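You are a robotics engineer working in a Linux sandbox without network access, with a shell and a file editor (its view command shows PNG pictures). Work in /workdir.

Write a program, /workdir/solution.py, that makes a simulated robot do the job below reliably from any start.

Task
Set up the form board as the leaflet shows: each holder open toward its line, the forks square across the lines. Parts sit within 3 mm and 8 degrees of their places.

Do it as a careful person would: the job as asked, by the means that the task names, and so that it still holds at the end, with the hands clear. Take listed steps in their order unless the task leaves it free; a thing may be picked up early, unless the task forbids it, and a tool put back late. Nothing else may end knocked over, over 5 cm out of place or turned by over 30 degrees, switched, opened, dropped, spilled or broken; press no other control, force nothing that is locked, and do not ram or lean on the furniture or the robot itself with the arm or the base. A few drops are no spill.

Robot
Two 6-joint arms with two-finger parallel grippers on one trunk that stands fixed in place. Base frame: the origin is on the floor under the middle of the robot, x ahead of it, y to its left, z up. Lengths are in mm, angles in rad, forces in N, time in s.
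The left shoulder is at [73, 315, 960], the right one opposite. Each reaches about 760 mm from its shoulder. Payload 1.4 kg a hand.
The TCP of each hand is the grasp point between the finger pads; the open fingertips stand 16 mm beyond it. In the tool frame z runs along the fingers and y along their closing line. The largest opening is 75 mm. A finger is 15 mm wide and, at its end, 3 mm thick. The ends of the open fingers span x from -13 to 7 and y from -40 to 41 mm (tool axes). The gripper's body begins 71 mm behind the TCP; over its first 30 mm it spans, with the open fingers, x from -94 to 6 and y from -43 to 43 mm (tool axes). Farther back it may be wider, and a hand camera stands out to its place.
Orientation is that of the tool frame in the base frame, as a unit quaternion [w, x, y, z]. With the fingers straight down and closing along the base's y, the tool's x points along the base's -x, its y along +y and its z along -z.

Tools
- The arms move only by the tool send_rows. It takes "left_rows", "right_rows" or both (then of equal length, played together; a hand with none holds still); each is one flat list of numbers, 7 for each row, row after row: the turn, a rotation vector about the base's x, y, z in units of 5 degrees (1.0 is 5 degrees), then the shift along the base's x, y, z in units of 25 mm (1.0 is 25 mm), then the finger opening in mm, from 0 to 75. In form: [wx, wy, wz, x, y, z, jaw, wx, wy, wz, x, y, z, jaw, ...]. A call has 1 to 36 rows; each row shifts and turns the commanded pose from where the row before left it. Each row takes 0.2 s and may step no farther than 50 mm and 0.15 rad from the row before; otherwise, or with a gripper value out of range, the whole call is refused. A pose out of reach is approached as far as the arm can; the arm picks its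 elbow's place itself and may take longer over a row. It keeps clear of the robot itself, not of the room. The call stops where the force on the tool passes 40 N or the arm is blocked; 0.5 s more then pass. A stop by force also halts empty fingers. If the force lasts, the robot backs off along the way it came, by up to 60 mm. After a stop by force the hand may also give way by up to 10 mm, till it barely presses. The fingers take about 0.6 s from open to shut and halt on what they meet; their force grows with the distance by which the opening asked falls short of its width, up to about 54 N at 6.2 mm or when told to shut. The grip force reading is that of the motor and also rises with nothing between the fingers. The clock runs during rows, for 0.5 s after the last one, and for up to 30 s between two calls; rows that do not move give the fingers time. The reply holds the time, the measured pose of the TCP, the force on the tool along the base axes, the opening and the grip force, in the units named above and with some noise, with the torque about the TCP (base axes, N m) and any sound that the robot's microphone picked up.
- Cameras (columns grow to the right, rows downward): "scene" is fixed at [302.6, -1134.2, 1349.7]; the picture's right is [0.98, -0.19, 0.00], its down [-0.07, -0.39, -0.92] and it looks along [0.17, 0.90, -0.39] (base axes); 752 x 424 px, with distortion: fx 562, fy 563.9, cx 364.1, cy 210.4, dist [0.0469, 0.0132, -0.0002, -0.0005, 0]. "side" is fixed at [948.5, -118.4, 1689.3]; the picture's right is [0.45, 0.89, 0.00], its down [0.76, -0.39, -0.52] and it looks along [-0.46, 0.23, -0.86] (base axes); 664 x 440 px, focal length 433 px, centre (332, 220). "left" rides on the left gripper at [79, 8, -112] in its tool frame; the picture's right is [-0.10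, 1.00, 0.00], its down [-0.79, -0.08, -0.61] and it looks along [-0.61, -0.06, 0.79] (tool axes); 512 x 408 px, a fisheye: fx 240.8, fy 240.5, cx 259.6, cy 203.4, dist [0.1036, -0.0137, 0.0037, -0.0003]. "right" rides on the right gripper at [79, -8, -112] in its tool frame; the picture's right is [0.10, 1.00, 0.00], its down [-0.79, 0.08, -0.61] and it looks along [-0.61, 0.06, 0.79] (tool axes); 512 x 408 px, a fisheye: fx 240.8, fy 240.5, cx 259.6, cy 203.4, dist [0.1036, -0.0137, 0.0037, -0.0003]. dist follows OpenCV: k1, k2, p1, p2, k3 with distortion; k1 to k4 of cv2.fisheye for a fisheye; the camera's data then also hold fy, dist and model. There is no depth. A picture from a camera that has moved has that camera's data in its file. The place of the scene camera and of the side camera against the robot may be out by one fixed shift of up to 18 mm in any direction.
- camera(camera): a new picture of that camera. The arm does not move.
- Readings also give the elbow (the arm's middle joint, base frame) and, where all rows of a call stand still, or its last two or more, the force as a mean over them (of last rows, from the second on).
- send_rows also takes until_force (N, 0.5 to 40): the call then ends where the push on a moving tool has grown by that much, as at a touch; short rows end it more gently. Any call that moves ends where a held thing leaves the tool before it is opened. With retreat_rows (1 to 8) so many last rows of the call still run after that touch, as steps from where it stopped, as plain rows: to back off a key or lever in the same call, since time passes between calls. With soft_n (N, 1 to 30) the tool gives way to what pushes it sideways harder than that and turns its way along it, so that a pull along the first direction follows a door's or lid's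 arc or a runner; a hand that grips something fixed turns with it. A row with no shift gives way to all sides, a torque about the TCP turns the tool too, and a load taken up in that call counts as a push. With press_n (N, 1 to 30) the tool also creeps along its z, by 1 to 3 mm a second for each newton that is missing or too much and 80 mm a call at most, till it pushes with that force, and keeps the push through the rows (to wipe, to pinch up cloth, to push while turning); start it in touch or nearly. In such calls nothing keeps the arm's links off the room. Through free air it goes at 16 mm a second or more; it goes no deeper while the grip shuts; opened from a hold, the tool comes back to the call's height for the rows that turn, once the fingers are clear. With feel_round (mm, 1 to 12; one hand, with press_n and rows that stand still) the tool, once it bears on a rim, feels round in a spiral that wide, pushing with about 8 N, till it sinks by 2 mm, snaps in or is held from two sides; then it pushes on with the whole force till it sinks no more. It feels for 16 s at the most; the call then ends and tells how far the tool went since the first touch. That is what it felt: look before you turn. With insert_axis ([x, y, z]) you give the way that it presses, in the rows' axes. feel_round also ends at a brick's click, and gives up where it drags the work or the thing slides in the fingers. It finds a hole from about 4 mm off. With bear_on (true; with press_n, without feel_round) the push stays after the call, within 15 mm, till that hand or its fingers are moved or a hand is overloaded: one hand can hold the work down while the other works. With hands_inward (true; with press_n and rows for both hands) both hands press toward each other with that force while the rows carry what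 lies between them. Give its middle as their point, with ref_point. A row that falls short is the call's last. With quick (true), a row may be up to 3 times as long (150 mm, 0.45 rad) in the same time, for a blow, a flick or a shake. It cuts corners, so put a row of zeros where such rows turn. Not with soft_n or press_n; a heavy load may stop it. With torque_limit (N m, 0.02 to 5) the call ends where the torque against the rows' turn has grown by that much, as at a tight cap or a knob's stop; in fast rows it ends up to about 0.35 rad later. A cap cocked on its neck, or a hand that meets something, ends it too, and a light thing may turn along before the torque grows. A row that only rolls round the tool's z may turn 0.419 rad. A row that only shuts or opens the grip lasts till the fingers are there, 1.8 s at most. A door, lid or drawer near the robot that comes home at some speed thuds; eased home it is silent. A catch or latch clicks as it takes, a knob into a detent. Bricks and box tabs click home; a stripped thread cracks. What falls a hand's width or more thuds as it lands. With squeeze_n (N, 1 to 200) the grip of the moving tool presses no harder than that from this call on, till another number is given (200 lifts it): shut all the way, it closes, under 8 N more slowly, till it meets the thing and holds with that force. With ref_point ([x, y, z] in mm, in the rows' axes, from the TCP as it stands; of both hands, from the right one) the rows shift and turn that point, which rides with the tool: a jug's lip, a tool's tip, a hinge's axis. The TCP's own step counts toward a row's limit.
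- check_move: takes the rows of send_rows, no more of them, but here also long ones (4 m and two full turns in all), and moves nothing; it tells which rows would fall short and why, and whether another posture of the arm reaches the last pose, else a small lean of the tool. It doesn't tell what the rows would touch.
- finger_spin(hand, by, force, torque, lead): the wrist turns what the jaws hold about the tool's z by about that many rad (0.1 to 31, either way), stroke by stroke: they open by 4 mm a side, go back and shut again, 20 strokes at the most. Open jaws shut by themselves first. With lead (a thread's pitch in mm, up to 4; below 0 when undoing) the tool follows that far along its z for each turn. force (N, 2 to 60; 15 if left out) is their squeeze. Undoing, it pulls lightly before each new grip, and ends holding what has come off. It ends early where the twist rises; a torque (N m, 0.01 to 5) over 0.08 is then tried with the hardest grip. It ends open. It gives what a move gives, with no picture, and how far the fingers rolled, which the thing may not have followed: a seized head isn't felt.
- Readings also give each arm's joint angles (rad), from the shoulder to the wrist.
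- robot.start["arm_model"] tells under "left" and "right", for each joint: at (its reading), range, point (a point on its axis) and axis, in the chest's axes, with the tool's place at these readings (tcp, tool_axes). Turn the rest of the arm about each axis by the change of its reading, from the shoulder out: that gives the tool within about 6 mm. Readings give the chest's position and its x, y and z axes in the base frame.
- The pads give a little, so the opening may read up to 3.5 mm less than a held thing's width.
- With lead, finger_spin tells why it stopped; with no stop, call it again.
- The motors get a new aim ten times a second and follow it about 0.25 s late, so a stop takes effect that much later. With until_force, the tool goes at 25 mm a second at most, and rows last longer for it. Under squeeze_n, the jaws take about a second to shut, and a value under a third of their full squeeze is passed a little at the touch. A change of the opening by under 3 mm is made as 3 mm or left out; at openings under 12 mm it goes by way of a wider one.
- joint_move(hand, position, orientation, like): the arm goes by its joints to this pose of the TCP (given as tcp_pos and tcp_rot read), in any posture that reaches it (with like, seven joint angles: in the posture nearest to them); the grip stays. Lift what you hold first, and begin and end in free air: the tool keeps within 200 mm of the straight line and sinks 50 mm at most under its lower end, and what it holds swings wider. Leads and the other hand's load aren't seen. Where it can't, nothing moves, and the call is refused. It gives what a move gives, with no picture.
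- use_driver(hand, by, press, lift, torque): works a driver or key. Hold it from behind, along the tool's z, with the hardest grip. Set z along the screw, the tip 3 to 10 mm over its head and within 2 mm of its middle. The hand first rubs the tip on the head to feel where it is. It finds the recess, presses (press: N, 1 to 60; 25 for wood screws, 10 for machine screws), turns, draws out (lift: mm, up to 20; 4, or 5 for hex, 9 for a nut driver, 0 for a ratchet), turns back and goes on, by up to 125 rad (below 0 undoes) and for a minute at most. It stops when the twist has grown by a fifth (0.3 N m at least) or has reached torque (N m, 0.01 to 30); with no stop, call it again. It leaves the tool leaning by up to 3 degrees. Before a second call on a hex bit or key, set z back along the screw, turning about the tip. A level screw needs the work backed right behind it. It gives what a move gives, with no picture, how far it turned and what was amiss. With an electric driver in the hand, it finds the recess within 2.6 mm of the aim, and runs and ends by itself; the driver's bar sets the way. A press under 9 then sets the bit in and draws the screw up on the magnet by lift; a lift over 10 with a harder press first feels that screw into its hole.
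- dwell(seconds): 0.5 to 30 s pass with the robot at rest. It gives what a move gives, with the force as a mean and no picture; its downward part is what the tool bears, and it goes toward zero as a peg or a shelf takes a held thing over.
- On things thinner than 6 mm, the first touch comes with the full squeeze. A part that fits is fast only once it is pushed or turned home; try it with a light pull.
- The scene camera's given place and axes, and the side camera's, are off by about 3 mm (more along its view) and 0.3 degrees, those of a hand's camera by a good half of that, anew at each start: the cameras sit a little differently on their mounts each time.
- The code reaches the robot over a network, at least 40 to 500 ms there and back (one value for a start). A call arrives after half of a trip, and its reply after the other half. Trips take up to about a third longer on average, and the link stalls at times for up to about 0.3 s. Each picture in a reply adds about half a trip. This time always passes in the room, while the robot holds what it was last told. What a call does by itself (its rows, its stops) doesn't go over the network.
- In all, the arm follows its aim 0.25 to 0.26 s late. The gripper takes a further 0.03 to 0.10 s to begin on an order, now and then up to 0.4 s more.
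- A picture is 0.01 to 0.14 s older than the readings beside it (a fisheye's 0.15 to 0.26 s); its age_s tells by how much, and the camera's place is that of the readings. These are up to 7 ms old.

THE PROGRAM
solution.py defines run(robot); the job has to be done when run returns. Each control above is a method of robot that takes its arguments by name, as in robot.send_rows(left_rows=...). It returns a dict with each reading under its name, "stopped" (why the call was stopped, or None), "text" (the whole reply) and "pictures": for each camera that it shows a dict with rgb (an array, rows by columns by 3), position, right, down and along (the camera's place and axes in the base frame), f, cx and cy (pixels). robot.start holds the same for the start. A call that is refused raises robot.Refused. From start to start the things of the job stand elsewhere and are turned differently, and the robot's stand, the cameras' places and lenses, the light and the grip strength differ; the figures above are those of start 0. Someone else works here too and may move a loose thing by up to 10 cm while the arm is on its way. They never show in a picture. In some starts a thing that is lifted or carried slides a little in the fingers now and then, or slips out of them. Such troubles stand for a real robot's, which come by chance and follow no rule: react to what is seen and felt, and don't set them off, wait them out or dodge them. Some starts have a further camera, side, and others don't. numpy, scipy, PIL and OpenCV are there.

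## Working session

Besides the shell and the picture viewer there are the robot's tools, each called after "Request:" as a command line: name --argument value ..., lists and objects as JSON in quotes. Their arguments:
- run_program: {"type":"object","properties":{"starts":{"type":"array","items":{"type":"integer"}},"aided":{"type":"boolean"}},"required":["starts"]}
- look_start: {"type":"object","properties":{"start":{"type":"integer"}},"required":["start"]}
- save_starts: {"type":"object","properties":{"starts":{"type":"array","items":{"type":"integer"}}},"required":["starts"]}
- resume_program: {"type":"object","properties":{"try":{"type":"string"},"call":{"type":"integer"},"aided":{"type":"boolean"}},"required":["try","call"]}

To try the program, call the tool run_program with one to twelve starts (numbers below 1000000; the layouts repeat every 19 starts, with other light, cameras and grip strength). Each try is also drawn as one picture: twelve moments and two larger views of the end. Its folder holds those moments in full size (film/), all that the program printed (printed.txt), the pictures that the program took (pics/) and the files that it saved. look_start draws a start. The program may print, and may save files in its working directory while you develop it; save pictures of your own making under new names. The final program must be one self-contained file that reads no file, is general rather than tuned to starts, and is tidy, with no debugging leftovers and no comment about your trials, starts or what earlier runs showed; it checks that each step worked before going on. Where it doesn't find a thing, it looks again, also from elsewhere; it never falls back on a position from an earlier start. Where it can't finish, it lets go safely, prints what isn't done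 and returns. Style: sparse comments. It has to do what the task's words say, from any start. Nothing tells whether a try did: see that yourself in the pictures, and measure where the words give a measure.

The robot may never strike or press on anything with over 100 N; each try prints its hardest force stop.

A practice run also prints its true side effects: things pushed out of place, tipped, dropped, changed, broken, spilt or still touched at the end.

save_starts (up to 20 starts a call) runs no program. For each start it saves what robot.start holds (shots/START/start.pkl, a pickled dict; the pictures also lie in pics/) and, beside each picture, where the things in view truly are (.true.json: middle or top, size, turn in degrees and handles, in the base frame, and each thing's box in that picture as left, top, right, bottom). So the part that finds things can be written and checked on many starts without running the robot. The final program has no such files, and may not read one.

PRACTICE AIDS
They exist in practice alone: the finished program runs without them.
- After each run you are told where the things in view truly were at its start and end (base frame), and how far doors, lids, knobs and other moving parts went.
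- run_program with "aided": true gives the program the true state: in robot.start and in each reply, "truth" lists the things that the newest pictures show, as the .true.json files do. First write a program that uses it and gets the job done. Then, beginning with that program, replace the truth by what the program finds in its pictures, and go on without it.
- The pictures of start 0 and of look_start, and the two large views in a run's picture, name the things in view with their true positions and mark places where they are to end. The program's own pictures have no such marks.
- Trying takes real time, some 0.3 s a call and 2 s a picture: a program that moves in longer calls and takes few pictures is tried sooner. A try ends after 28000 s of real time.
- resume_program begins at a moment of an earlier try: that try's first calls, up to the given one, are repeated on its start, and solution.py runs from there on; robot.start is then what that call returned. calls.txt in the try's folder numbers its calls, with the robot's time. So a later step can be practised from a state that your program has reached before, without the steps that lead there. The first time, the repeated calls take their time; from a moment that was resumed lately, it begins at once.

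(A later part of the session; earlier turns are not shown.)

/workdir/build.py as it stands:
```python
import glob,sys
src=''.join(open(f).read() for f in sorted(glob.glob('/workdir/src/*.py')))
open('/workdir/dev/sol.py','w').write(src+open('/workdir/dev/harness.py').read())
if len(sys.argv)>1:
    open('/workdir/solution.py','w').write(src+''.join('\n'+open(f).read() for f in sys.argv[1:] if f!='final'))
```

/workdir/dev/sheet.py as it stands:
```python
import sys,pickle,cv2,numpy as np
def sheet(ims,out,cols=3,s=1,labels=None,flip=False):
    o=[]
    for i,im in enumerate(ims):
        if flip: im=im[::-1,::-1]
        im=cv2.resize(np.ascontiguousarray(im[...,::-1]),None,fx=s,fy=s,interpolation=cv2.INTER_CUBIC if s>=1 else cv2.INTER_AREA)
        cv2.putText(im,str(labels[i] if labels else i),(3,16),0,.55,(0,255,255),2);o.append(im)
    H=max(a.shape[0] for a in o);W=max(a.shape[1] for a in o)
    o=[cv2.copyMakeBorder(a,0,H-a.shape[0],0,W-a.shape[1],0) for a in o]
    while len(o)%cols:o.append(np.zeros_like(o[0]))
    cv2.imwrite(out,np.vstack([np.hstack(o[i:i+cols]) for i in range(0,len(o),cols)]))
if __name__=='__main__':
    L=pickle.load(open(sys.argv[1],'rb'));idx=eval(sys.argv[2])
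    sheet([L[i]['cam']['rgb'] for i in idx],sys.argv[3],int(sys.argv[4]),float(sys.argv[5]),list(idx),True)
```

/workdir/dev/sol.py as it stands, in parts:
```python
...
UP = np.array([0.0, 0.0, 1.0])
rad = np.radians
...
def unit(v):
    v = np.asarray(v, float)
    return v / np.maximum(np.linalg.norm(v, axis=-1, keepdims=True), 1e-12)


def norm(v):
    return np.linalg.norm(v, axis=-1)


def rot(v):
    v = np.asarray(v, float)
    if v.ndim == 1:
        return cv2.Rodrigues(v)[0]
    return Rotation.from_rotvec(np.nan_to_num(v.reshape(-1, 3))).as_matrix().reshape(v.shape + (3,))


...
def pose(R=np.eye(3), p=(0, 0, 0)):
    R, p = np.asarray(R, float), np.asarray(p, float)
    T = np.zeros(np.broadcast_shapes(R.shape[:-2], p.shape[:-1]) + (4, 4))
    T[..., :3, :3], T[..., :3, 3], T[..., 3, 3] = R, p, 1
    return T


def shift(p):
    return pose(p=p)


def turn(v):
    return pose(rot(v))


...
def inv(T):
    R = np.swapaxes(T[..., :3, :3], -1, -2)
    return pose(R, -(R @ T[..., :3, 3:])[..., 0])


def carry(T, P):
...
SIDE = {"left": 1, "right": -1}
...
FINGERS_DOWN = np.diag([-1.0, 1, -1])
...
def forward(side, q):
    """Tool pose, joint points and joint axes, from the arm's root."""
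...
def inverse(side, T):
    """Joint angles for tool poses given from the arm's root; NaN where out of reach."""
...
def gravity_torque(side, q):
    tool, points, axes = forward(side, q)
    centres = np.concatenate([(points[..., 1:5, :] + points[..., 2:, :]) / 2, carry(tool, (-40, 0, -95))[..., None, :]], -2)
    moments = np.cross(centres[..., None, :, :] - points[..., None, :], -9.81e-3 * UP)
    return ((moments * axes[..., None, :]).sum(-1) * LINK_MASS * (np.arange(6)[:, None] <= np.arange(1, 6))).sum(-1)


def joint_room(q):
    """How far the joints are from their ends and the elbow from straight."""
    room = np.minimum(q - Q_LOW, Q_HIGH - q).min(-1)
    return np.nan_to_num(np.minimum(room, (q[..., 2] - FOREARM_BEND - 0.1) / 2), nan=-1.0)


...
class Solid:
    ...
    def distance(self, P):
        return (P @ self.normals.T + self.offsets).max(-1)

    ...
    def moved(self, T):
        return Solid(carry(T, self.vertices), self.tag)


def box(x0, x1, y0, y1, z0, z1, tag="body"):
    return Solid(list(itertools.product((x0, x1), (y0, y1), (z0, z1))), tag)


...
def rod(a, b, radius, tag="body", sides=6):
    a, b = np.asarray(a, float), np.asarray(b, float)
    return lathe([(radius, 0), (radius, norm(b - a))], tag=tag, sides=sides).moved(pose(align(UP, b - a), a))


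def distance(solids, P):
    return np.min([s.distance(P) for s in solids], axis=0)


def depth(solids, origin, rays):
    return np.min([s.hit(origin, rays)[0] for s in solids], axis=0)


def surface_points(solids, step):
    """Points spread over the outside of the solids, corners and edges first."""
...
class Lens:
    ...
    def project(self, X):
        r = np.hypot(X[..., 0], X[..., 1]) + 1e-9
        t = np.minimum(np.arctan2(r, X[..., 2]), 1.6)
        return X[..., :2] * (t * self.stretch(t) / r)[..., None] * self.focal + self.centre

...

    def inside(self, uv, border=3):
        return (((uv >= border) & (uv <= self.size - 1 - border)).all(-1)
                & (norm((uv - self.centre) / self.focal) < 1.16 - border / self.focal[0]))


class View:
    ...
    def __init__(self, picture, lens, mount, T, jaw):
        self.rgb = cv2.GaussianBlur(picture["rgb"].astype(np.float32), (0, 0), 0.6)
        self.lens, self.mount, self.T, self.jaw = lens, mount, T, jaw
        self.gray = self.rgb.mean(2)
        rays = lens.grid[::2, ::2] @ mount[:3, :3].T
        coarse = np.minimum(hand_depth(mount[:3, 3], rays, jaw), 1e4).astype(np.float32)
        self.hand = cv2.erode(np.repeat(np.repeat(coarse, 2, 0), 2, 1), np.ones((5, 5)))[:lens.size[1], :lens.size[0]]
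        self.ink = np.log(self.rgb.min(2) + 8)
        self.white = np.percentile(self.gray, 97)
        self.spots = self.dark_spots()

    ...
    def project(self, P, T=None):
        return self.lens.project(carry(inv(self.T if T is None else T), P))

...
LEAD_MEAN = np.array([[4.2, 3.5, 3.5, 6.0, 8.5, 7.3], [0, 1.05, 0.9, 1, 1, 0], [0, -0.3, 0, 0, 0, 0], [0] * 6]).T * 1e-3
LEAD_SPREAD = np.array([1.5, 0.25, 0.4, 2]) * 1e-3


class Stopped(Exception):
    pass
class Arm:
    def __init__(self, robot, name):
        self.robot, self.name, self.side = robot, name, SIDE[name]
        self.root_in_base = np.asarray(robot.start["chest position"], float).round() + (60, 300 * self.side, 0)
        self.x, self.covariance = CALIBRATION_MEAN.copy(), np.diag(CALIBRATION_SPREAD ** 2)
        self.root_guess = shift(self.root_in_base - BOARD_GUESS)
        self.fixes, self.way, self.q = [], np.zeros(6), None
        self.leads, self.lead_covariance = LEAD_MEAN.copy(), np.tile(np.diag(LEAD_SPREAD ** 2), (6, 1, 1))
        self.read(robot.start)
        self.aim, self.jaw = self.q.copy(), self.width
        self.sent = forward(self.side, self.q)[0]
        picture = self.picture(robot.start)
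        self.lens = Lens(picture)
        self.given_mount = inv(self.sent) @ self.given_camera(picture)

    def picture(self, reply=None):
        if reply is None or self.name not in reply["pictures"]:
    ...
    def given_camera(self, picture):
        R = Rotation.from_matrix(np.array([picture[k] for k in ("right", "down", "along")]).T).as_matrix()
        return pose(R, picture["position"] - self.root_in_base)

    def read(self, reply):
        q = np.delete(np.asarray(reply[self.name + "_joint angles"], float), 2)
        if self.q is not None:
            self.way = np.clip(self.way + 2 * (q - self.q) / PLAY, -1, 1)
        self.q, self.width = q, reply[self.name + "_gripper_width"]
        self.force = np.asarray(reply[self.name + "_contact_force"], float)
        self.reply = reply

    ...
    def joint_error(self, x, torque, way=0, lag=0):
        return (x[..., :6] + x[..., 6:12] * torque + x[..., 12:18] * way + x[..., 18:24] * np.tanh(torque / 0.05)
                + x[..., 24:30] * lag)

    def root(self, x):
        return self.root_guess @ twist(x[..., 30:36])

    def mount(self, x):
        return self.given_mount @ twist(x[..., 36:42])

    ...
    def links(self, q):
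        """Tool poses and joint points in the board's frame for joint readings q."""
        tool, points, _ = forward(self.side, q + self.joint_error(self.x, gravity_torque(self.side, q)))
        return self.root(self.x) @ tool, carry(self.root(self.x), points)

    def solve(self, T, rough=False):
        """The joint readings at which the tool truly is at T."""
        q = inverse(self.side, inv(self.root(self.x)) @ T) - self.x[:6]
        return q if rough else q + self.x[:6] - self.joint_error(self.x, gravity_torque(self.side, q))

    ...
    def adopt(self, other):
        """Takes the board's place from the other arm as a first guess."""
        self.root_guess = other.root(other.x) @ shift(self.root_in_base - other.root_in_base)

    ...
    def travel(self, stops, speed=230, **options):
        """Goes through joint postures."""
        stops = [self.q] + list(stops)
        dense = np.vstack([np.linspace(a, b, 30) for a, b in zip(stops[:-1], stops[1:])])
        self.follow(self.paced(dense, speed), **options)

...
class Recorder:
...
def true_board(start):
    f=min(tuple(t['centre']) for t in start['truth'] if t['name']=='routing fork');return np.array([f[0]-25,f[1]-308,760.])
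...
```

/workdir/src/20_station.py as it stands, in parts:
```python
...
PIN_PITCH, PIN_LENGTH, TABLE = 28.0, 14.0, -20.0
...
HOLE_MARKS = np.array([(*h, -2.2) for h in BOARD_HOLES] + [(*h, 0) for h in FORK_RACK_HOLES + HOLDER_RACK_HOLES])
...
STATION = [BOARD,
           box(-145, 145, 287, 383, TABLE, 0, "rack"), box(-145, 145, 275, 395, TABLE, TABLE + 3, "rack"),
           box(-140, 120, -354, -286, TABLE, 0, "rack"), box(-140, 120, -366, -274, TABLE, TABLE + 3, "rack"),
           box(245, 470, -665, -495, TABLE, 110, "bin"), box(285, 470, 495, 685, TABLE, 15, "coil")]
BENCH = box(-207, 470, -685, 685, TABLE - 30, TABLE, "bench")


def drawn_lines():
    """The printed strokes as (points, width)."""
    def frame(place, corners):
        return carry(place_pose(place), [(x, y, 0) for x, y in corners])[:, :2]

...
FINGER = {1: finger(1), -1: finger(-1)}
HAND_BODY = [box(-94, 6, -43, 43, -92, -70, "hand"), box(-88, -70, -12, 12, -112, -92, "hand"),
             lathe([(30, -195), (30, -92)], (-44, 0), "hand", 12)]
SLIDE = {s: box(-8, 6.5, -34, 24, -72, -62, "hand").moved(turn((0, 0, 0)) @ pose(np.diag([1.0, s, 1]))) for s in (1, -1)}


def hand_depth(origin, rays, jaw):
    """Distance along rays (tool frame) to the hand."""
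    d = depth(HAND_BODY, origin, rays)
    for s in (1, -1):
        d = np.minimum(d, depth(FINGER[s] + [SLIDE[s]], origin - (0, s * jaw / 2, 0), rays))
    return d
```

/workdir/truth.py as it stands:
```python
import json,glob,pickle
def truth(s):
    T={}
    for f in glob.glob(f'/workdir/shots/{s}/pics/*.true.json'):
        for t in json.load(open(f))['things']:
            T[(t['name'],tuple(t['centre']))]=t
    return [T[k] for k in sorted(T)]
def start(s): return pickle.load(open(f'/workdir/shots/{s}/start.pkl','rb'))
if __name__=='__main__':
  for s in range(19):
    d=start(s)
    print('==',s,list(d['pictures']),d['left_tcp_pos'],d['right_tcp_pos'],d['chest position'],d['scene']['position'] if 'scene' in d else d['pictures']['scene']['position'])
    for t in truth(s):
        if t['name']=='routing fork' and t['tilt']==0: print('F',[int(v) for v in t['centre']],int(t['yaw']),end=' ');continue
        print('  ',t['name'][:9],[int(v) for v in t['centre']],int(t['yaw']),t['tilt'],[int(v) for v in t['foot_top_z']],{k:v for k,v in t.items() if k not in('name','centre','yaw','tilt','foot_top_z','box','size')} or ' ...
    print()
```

View /workdir/v/s.png

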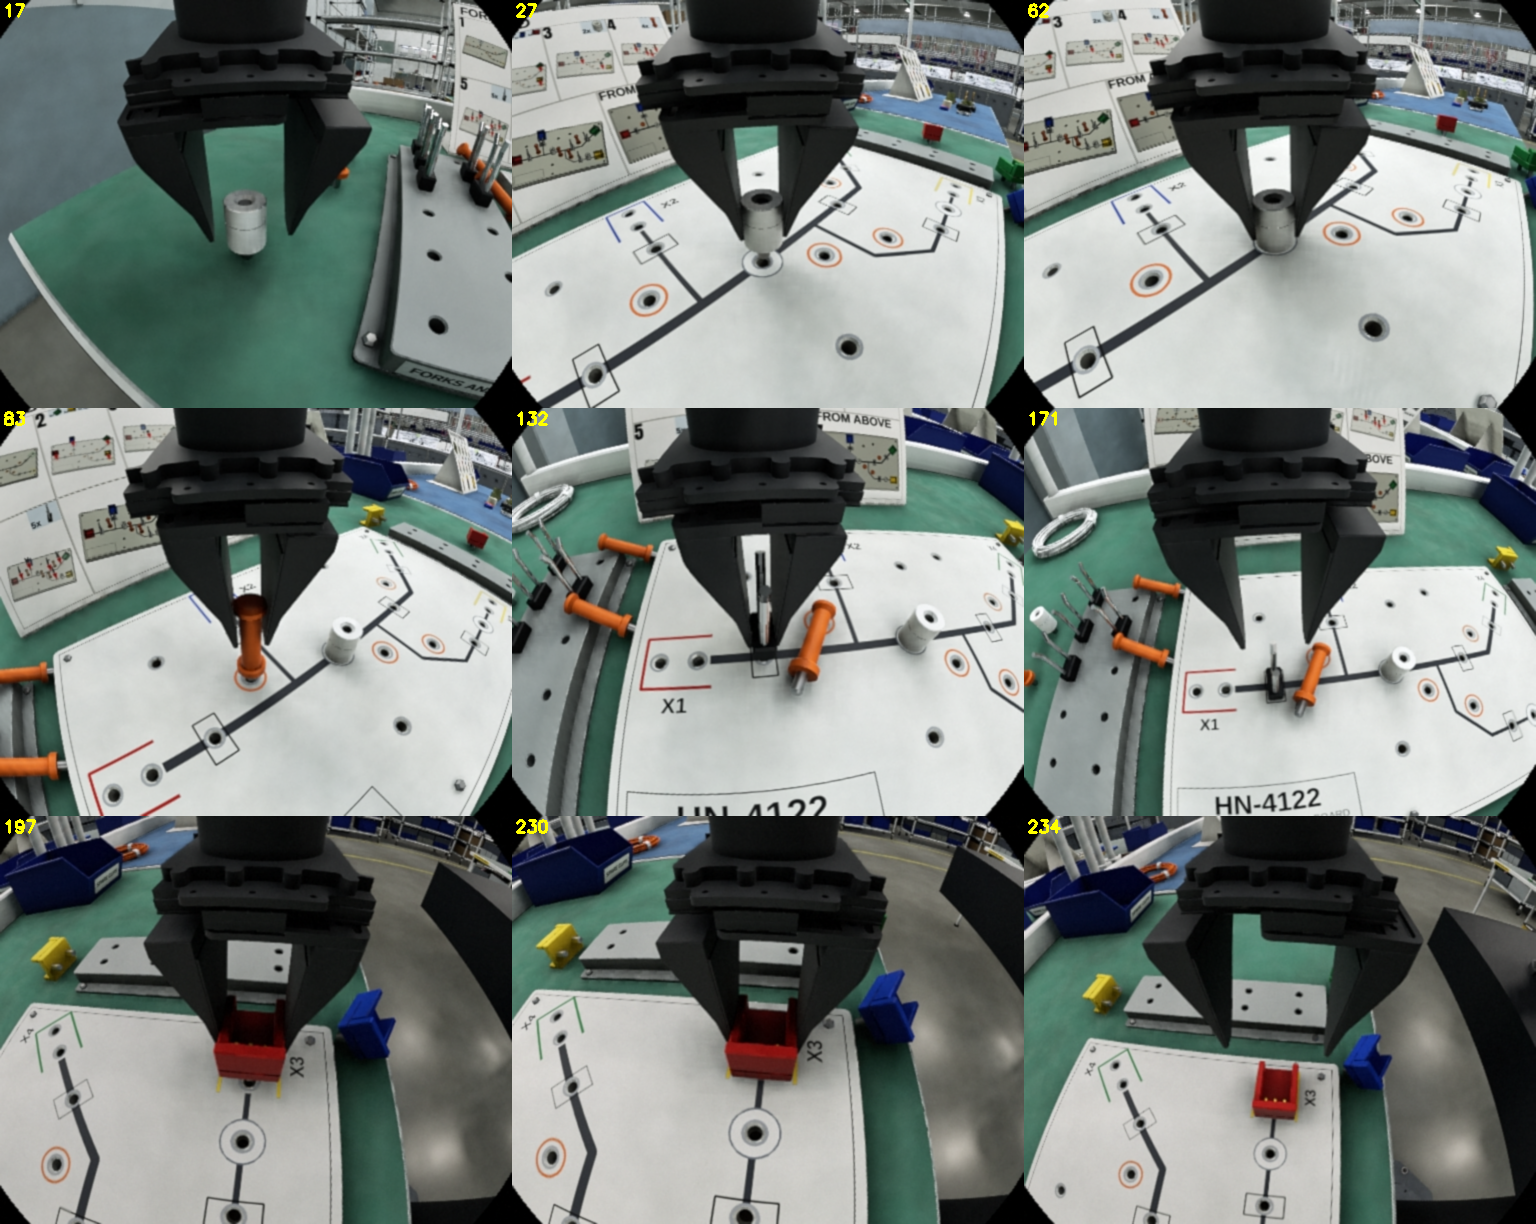

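```bash
cd /workdir/dev && cat > z7.py <<'E'
from views import *
import sys;sys.path.insert(0,'..')
from truth import start
from sheet import sheet
B=box(-88,146,-440,440,830,893)
ims=[]
for s,cam in((0,'side'),(0,'scene'),(2,'scene'),(5,'side')):
    p=start(s)['pictures'][cam];im=np.ascontiguousarray((255*(p['rgb']/255)**.55).astype(np.uint8))
    R=np.array([p['right'],p['down'],p['along']]);K=np.array([[p['f'],0,p['cx']],[0,p.get('fy',p['f']),p['cy']],[0,0,1]])
    for a,b,_,_ in B.edges:
        X=(np.linspace(a,b,25)-p['position'])@R.T
        uv=cv2.projectPoints(X,np.zeros(3),np.zeros(3),K,np.array(p.get('dist',[0]*5),float))[0][:,0]
        for u in uv: cv2.circle(im,tuple(np.rint(u).astype(int)),1,(255,255,0),-1)
    ims.append(im)
sheet(ims,'../v/s.png',2,1)
E
python3 z7.py
```

```text
(no output)
```

View /workdir/v/s.png

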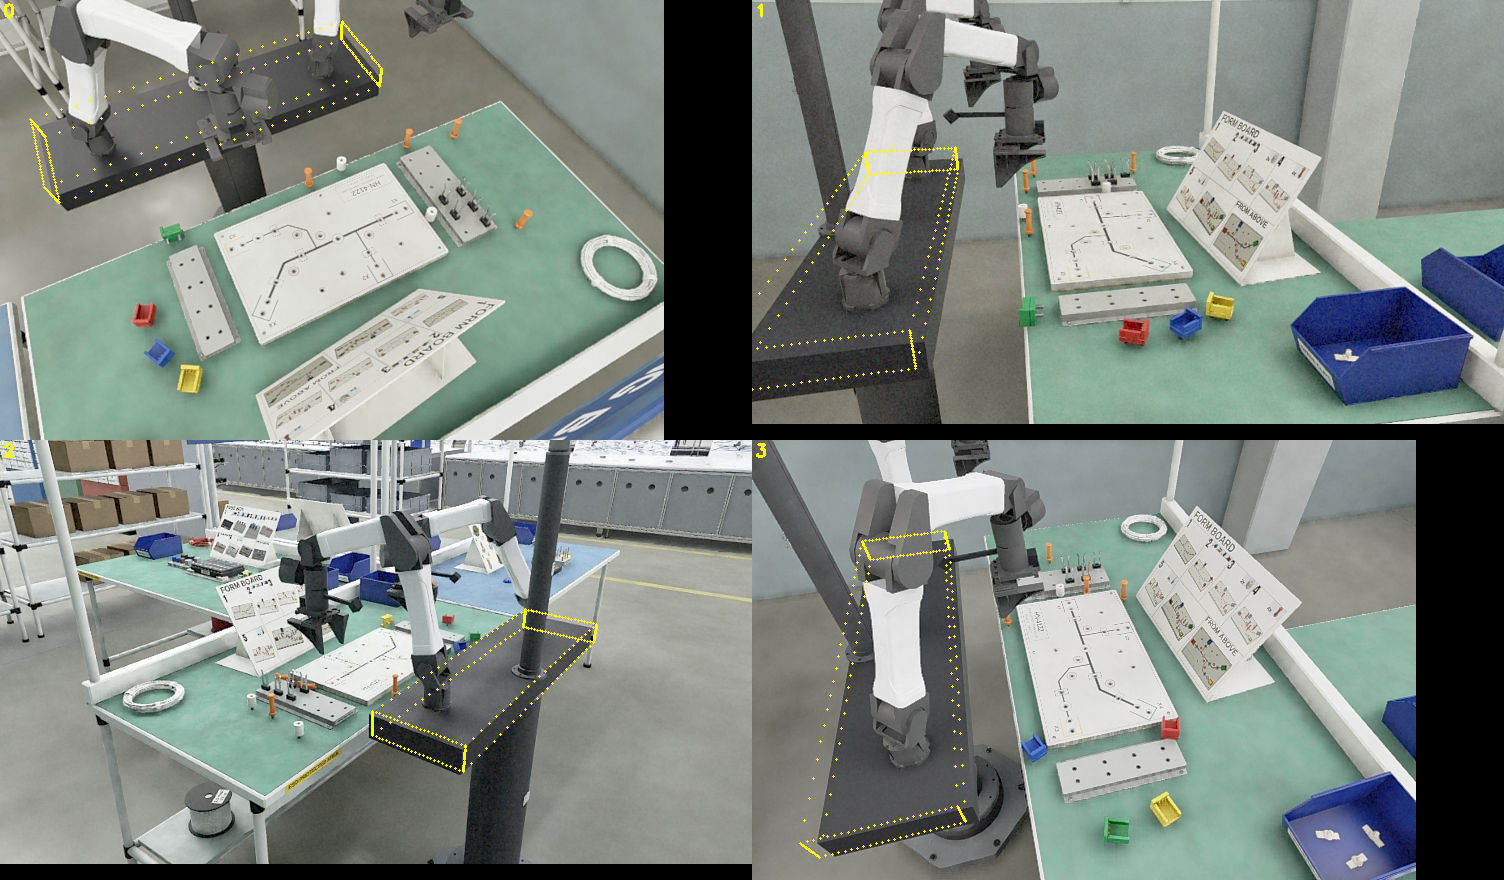

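```bash
cd /workdir && python3 - <<'E'
s=open('src/20_station.py').read()
s=s.replace('''BENCH = box(-207, 470, -685, 685, TABLE - 30, TABLE, "bench")
''','''BENCH = box(-207, 470, -685, 685, TABLE - 30, TABLE, "bench")
LEAFLET = Solid([(x, y, TABLE + z) for x, z in ((0, 0), (193, 0), (140, 265), (150, 265)) for y in (-210, 210)], "leaflet")
LEAFLET_ZONE = box(170, 480, -340, 340, TABLE, 250)
SHOULDER_PLATE = box(-80, 162, -440, 440, 830, 895)
''')
s=s.replace('''SLIDE = {s: box(-8, 6.5, -34, 24, -72, -62, "hand").moved(turn((0, 0, 0)) @ pose(np.diag([1.0, s, 1]))) for s in (1, -1)}
''','''SLIDE = {s: box(-8, 6.5, -34 * s, 24 * s, -72, -62, "hand") for s in (1, -1)}
CAMERA_ARM = [box(72, 100, -21, 21, -135, -107), rod((-15, 0, -122), (80, 0, -122), 9)]
FINGER_POINTS = np.vstack([P[(P[:, 2] > -12) == tip] for tip, step in ((True, 4.0), (False, 8.0))
                           for P in [surface_points(FINGER[1], step)]])
BODY_POINTS = surface_points(HAND_BODY + CAMERA_ARM, 15.0)
''')
s+='''

def finger_points(jaw):
    one = FINGER_POINTS + (0, jaw / 2, 0)
    return np.vstack([one, one * (1, -1, 1)])
'''
open('src/20_station.py','w').write(s)
E
cat > src/45_ground.py <<'E'

# ---------------------------------------------------------------- room to move

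class Ground:
    """A height map of solids and parts, widened in steps so that it tells how much room a point has."""
    LOW, CELL, SHAPE = np.array([-420.0, -760]), 1.5, np.array([620, 1014])
    STEPS = np.array([0, 1, 2, 3, 5, 8, 12, 17])
    LINK_ROOM = 45.0

    def __init__(self, things, base=None):
        self.height = np.full(self.SHAPE, -200, np.float32) if base is None else base.height.copy()
        down, high = unit((1e-6, 2e-6, -1)), 400.0
        for solids, T in things:
            corners = carry(T, np.vstack([s.vertices for s in solids]))
            (i0, j0), (i1, j1) = self.cell(corners.min(0)), self.cell(corners.max(0)) + 1
            P = np.full((i1 - i0, j1 - j0, 3), high)
            P[..., :2] = self.LOW + self.CELL * np.moveaxis(np.mgrid[i0:i1, j0:j1], 0, -1)
            top = high - depth(solids, carry(inv(T), P), down @ T[:3, :3])
            self.height[i0:i1, j0:j1] = np.maximum(self.height[i0:i1, j0:j1], top)

    def cell(self, P):
        return np.clip((P[..., :2] - self.LOW) / self.CELL + 0.5, 0, self.SHAPE - 1).astype(np.int32)

    def index(self, P):
        cell = self.cell(P)
        return cell[..., 0] * self.SHAPE[1] + cell[..., 1]

    @functools.cached_property
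    def widened(self):
        maps = [self.height]
        for r in list(np.diff(self.STEPS)) + [int(self.LINK_ROOM / self.CELL) - self.STEPS[-1]]:
            x, y = np.mgrid[-r:r + 1, -r:r + 1]
            maps.append(cv2.dilate(maps[-1], (np.hypot(x, y) < r + 0.45).astype(np.uint8)))
        return np.stack(maps[:-1], -1).reshape(-1, len(self.STEPS)), maps[-2].ravel(), maps[-1].ravel()

    def top(self, P):
        return self.height.ravel()[self.index(P)]

    def room(self, P):
        """About how far each point is from everything, up to 25 mm."""
        tops, widest, _ = self.widened
        k, z, reach = self.index(P), P[..., 2], self.STEPS * self.CELL
        room = np.full(z.shape, reach[-1])
        near = z - widest[k] < reach[-1]
        room[near] = np.minimum(z[near, None] - tops[k[near]], reach).max(1)
        return room

    def link_room(self, P):
        return P[..., 2] - self.widened[2][self.index(P)] - self.LINK_ROOM + 10

    def in_sight(self, P, rays):
        """Whether the ways from the points along the rays are open."""
        ways = [P + rays * d for d in (10, 20, 32, 48, 70, 100, 140, 190)]
        return np.all([W[..., 2] > self.top(W) for W in ways], axis=0)
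E
python3 - <<'E'
s=open('/workdir/src/40_arm.py').read()
s=s.replace('''        """Tool poses and joint points in the board's frame for joint readings q."""
        tool, points, _ = forward(self.side, q + self.joint_error(self.x, gravity_torque(self.side, q)))
        return self.root(self.x) @ tool, carry(self.root(self.x), points)
''','''        """Tool poses and points along the arm, in the board's frame, for joint readings q."""
        tool, joints, axes = forward(self.side, q + self.joint_error(self.x, gravity_torque(self.side, q)))
        wrist_motor = joints[..., 4:5, :] + 50 * self.side * axes[..., 4:5, :]
        points = np.concatenate([LINK_BLEND @ joints, wrist_motor], -2)
        return self.root(self.x) @ tool, carry(self.root(self.x), points)

    def bulk(self, q):
        """Middles of balls of about 50 mm radius that cover the arm and its hand."""
        tool, points = self.links(q)
        return np.concatenate([points, carry(tool, HAND_BALLS)], -2)
''')
s=s.replace('''LEAD_SPREAD = np.array([1.5, 0.25, 0.4, 2]) * 1e-3
''','''LEAD_SPREAD = np.array([1.5, 0.25, 0.4, 2]) * 1e-3
LINK_BLEND = np.array([np.maximum(1 - np.abs(np.arange(6) - t), 0) for t in np.r_[1:3.1:0.2, 3.5, 4]])
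HAND_BALLS = np.array([(0, 0, -20), (-60, 0, -80), (-15, 0, -80), (-44, 0, -125), (70, 0, -120.0)])
''')
open('/workdir/src/40_arm.py','w').write(s)
E
cat > src/60_workplace.py <<'E'

# ---------------------------------------------------------------- getting about and looking

class Unfinished(Exception):
    pass


class Workplace:
    """The arms and what is known of the bench."""

    def __init__(self, robot):
        self.robot = robot
        self.arms = [Arm(robot, "right"), Arm(robot, "left")]
        self.parts, self.views, self.leaflet = [], [], None
        self.station = self.cached_ground = None
        self.random = np.random.default_rng(1)

    def other(self, arm):
        return self.arms[arm is self.arms[0]]

    def set_station(self):
        arm = self.arms[0]
        plate = ([SHOULDER_PLATE], arm.root(arm.x) @ shift(-arm.root_in_base))
        leaflet = [] if self.leaflet is None else [([LEAFLET], self.leaflet)]
        self.station = Ground([([s], np.eye(4)) for s in [BENCH] + STATION] + [plate] + leaflet)
        self.cached_ground = None

    def things(self, without=None):
        return [(p.model, p.T) for p in self.parts if p is not without and p.T is not None]

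    def ground(self, without=None):
        things = self.things(without)
        key = b"".join(T.tobytes() for _, T in things)
        if self.cached_ground is None or self.cached_ground[0] != key:
            self.cached_ground = key, Ground([(m.solids, T) for m, T in things], self.station)
        return self.cached_ground[1]

    def room(self, arm, q, ground, jaw, load=None, other=None):
        """The least room that the arm has in postures q, with a load given as points in the tool's frame."""
        tool, links = arm.links(q)
        near = finger_points(jaw) if load is None else np.vstack([finger_points(jaw), load])
        room = np.minimum(ground.room(carry(tool, near)).min(-1), ground.room(carry(tool, BODY_POINTS)).min(-1) - 4)
        room = np.minimum(room, ground.link_room(links[..., 5:, :]).min(-1))
        bulk = arm.bulk(q)
        if self.leaflet is None:
            room = np.minimum(room, LEAFLET_ZONE.distance(bulk).min(-1) - 45)
        there = self.other(arm).bulk(self.other(arm).q if other is None else other)
        return np.minimum(room, norm(bulk[..., None, :] - there).min((-1, -2)) - 105)

    def parked(self, arm):
        return inverse(arm.side, pose(rot(UP * 0.9 * arm.side) @ rot((0, -0.25, 0)) @ FINGERS_DOWN, (200, 260 * arm.side, 40)))

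    def postures(self, arm, count, heights=(95, 230)):
        """Random postures with the hand over the bench, fingers roughly down."""
        u = self.random.uniform
        n = 6 * count
        yaw, reach = u(-1.5, 1.5, n), np.sqrt(u(140 ** 2, 560 ** 2, n))
        R = rot(UP * yaw[:, None]) @ rot(np.c_[u(-0.5, 0.5, n), u(-0.8, 0.35, n), np.zeros(n)])
        R = R @ rot(UP * u(-1.8, 1.8, (n, 1))) @ FINGERS_DOWN
        p = arm.root(arm.x)[:3, 3] * (1, 1, 0) + np.c_[reach * np.cos(yaw), reach * np.sin(yaw), u(*heights, n)]
        q = arm.solve(pose(R, p), rough=True)
        return q[(joint_room(q) > 0.12) & (p[:, 0] > -260)][:count]

    def route(self, arm, goal, load=None, ground=None):
        """Postures that lead to the goal through free air, or None."""
        ground, jaw = ground or self.ground(), arm.jaw
        ends = np.array([arm.q, goal])
        need = self.room(arm, ends, ground, jaw, load) - 1

        def spare(stops):
            stops = [arm.q] + list(stops) + [goal]
            q = np.vstack([np.linspace(a, b, int(np.abs(b - a).max() / 0.025) + 2) for a, b in zip(stops[:-1], stops[1:])])
            from_ends = norm(arm.links(q)[0][:, None, :3, 3] - arm.links(ends)[0][:, :3, 3])
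            return (self.room(arm, q, ground, jaw, load) - np.minimum((need + 0.1 * from_ends).min(1), 14)).min()

        options = [[]]
        for height in (30, 70, 120):
            lifted = arm.solve(shift(UP * height) @ arm.links(ends)[0], rough=True)
            lifted = [q for q in lifted if joint_room(q) > 0.03]
            options += [[q] for q in lifted] + [lifted]
        via = self.postures(arm, 400, (110, 300))
        via = via[np.argsort(norm((via[:, None] - ends) * (1, 1, 1, 0.6, 0.5, 0.3)).sum(1))[:25]]
        options += [[q] for q in via] + [lifted[:1] + [q] + lifted[1:] for q in via[:12]]
        return next((stops + [goal] for stops in options if spare(stops) >= 0), None)

    def go(self, arm, goal, **options):
        """Moves an empty hand to a posture, the other arm out of the way first."""
        self.park(self.other(arm))
        stops = self.route(arm, goal)
        if stops is not None:
            arm.travel(stops, **options)
        return stops is not None

    def park(self, arm):
        if np.abs(arm.q - self.parked(arm)).max() > 0.1:
            stops = self.route(arm, self.parked(arm))
            if stops is None:
                raise Unfinished(f"the {arm.name} arm has no free way back")
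            arm.travel(stops)

    def look(self, arm, reply=None):
        view = arm.look(self.things(), reply=reply)
        if view.sure:
            self.views.append(view)
        return view

    def find_board(self):
        """Finds the board in a start picture, or else from postures high over the bench."""
        tries = [(arm, None) for arm in self.arms]
        tries += [(arm, (r, yaw)) for arm in self.arms for r in (300, 380) for yaw in (0.8, 0.4, 1.1)]
        for arm, where in tries:
            if where:
                other = self.other(arm)
                other.travel([self.parked(other)])
                R = rot(-UP * arm.side * where[1])
                arm.travel([inverse(arm.side, pose(R @ rot((0, -0.2, 0)) @ FINGERS_DOWN, R @ (where[0], 0, 20)))])
            if arm.look(reply=None if where else self.robot.start).placed:
                self.other(arm).adopt(arm)
                return self.set_station()
        raise Unfinished("the board was not found")

    def sight(self, arm, cameras, P, ground):
        """How well each camera pose shows each point, from 0 to 1."""
        X = carry(inv(cameras), P)
        uv, reach = arm.lens.project(X), norm(X)
        at = np.clip(uv.astype(int), 0, arm.lens.size - 1)
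        rays = unit(cameras[:, None, :3, 3] - P)
        seen = arm.lens.inside(uv, 25) & arm.open_view[at[..., 1], at[..., 0]] & ground.in_sight(P, rays)
        return seen * np.minimum((270 / reach) ** 2, 1) * np.clip(rays[..., 2] * 2.2 - 0.45, 0, 1)

    def viewpoints(self, arm, count=500, heights=(95, 230)):
        q = self.postures(arm, count, heights)
        q = q[self.room(arm, q, self.ground(), 75, other=self.parked(self.other(arm))) > 19]
        return q, arm.links(q)[0] @ arm.mount(arm.x)

    def go_and_look(self, arm, q, worth):
        """Looks from the best posture that can be reached."""
        detour = (np.abs(q - arm.q) * (1, 1, 1, 0.7, 0.7, 0.5)).max(1)
        for k in np.argsort(-worth / (1 + 0.25 * detour))[:6]:
            if worth[k] > 0 and self.go(arm, q[k], jaw=75):
                return self.look(arm)

    def survey(self, P, need, least=3.0, most=12):
        """Takes pictures till the points have been seen as well as needed, as far as they can be."""
        need = need * np.ones(len(P))
        for arm in sorted(self.arms, key=lambda a: -np.abs(a.q - self.parked(a)).max()):
            mine = arm.side * (P[:, 1] - (self.arms[0].root(self.arms[0].x)[1, 3] + 300)) > -60
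            for _ in range(most):
                q, cameras = self.viewpoints(arm)
                if len(arm.fixes) < 2:
                    worth = self.sight(arm, cameras, HOLE_MARKS + (0, 0, 5), self.ground()).sum(1) * least
                else:
                    worth = np.minimum(self.sight(arm, cameras, P[mine], self.ground()), np.minimum(need[mine], 0.7)).sum(1)
                if not len(q) or worth.max() < least:
                    break
                view = self.go_and_look(arm, q, worth)
                if view and view.sure:
                    need = np.maximum(need - np.minimum(self.sight(arm, view.T[None], P, self.ground())[0], 0.7), 0)

    def bench_points(self, step=28):
        P = np.stack(np.meshgrid(np.arange(-195, 320, step), np.arange(-620, 621, step), [0.0]), -1).reshape(-1, 3)
        P[:, 2] = self.station.top(P) + 12
        reach = np.min([norm((P - a.root(a.x)[:3, 3])[:, :2]) for a in self.arms], axis=0)
        return P[(P[:, 2] < 14) & (P[:, 2] > TABLE) & (reach < 740)]
E
python3 - <<'E'
s=open('/workdir/src/40_arm.py').read()
s=s.replace('''        self.given_mount = inv(self.sent) @ self.given_camera(picture)
''','''        self.given_mount = inv(self.sent) @ self.given_camera(picture)
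        self.open_view = cv2.erode(self.lens.hand_depth(self.given_mount, 75), np.ones((25, 25))) > 1e3
''')
open('/workdir/src/40_arm.py','w').write(s)
s=open('/workdir/src/30_view.py').read()
s=s.replace('''    def inside(self, uv, border=3):''','''    def hand_depth(self, mount, jaw):
        coarse = hand_depth(mount[:3, 3], self.grid[::2, ::2] @ mount[:3, :3].T, jaw)
        coarse = np.repeat(np.repeat(np.minimum(coarse, 1e4).astype(np.float32), 2, 0), 2, 1)
        return cv2.erode(coarse, np.ones((5, 5)))[:self.size[1], :self.size[0]]

    def inside(self, uv, border=3):''')
s=s.replace('''        rays = lens.grid[::2, ::2] @ mount[:3, :3].T
        coarse = np.minimum(hand_depth(mount[:3, 3], rays, jaw), 1e4).astype(np.float32)
        self.hand = cv2.erode(np.repeat(np.repeat(coarse, 2, 0), 2, 1), np.ones((5, 5)))[:lens.size[1], :lens.size[0]]
''','''        self.hand = lens.hand_depth(mount, jaw)
''')
open('/workdir/src/30_view.py','w').write(s)
E
cat > dev/e3.py <<'E'

def run(robot):
    robot=Recorder(robot);t=_time.process_time()
    w=Workplace(robot);w.find_board()
    w.survey(w.bench_points(),1.1,least=6)
    print('views',[(v.arm.name[0],int(v.fix.marks),round(v.fix.share,1)) for v in w.views],'clock',robot.last['clock'],'cpu',_time.process_time()-t)
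E
cat > dev/fake.py <<'E'
# kinematic stand-in for the robot: perfect joints, pictures are blank
from sol import *
import sys;sys.path.insert(0,'..')
from truth import start,truth
class Dry:
    class Refused(Exception): pass
    def __init__(s,n):
        s.start=start(n);s.r=dict(s.start);s.B=true_board({'truth':truth(n)});s.clock=0;s.log=[]
        s.T={h:forward(SIDE[h],np.delete(np.array(s.r[h+'_joint angles'],float),2))[0] for h in SIDE}
    def send_rows(s,**kw):
        for h in SIDE:
            if h+'_rows' in kw:
                for r in np.reshape(kw[h+'_rows'],(-1,7)):
                    s.T[h]=pose(rot(r[:3]*rad(5))@s.T[h][:3,:3],s.T[h][:3,3]+25*r[3:6]);s.clock+=.2
                s.r[h+'_joint angles']=np.insert(inverse(SIDE[h],s.T[h]),2,0);s.r[h+'_gripper_width']=r[6]
        s.clock+=.8;s.r.update(stopped=None,pictures={},clock=s.clock);return dict(s.r)
def dry_world(n):
    rb=Dry(n);w=Workplace(rb)
    for a in w.arms:
        a.root_guess=shift(a.root_in_base-rb.B);a.x[6:30]=0;a.leads*=0;a.learn_lead=lambda w:0
        def look(things=(),held=None,reply=None,a=a):
            class V: pass
            v=V();v.T=a.tool@a.given_mount;v.sure=v.placed=True;v.arm=a;a.fixes.append(0);return v
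        a.look=look
    w.set_station();return w
if __name__=='__main__':
    import time
    for n in map(int,sys.argv[1:]):
        w=dry_world(n);t=time.time();P=w.bench_points();w.survey(P,1.1,least=6)
        cov=sum(np.minimum(w.sight(v.arm,v.T[None],P,w.ground())[0],.7) for v in w.views)
        print(n,''.join(v.arm.name[0] for v in w.views),w.robot.clock,time.time()-t,len(P),(cov<.3).sum(),(cov<.8).sum(),len(FINGER_POINTS),len(BODY_POINTS))
        print(P[cov<.3][:,:2].astype(int).tolist()[:40])
E
python3 build.py && cd dev && python3 fake.py 0 11 12
```

```text
0 rrrrrrrrrllllllll 77.00000000000043 4.284833192825317 756 0 8 333 383
[]
11 rrrrrrrrrrllllll 72.20000000000036 3.083728313446045 684 0 5 333 383
[]
12 llllllllllrrrrrrrrr 84.40000000000049 3.216071844100952 835 0 4 333 383
[]/workdir/dev/sol.py:764: RuntimeWarning: invalid value encountered in divide
  ways = [np.clip((self.aim - self.q - middle) / (self.lead(self.q, 1.0) - middle), -1, 1)]
/workdir/dev/sol.py:764: RuntimeWarning: divide by zero encountered in divide
  ways = [np.clip((self.aim - self.q - middle) / (self.lead(self.q, 1.0) - middle), -1, 1)]
```

```bash
cd /workdir && python3 build.py dev/harness.py dev/e3.py && (for i in $(seq 1 40); do free -m | awk 'NR==2{printf "%s ", $3}'; sleep 6; done > /tmp/mem.txt 2>&1 &)
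```

```text
(no output)
```

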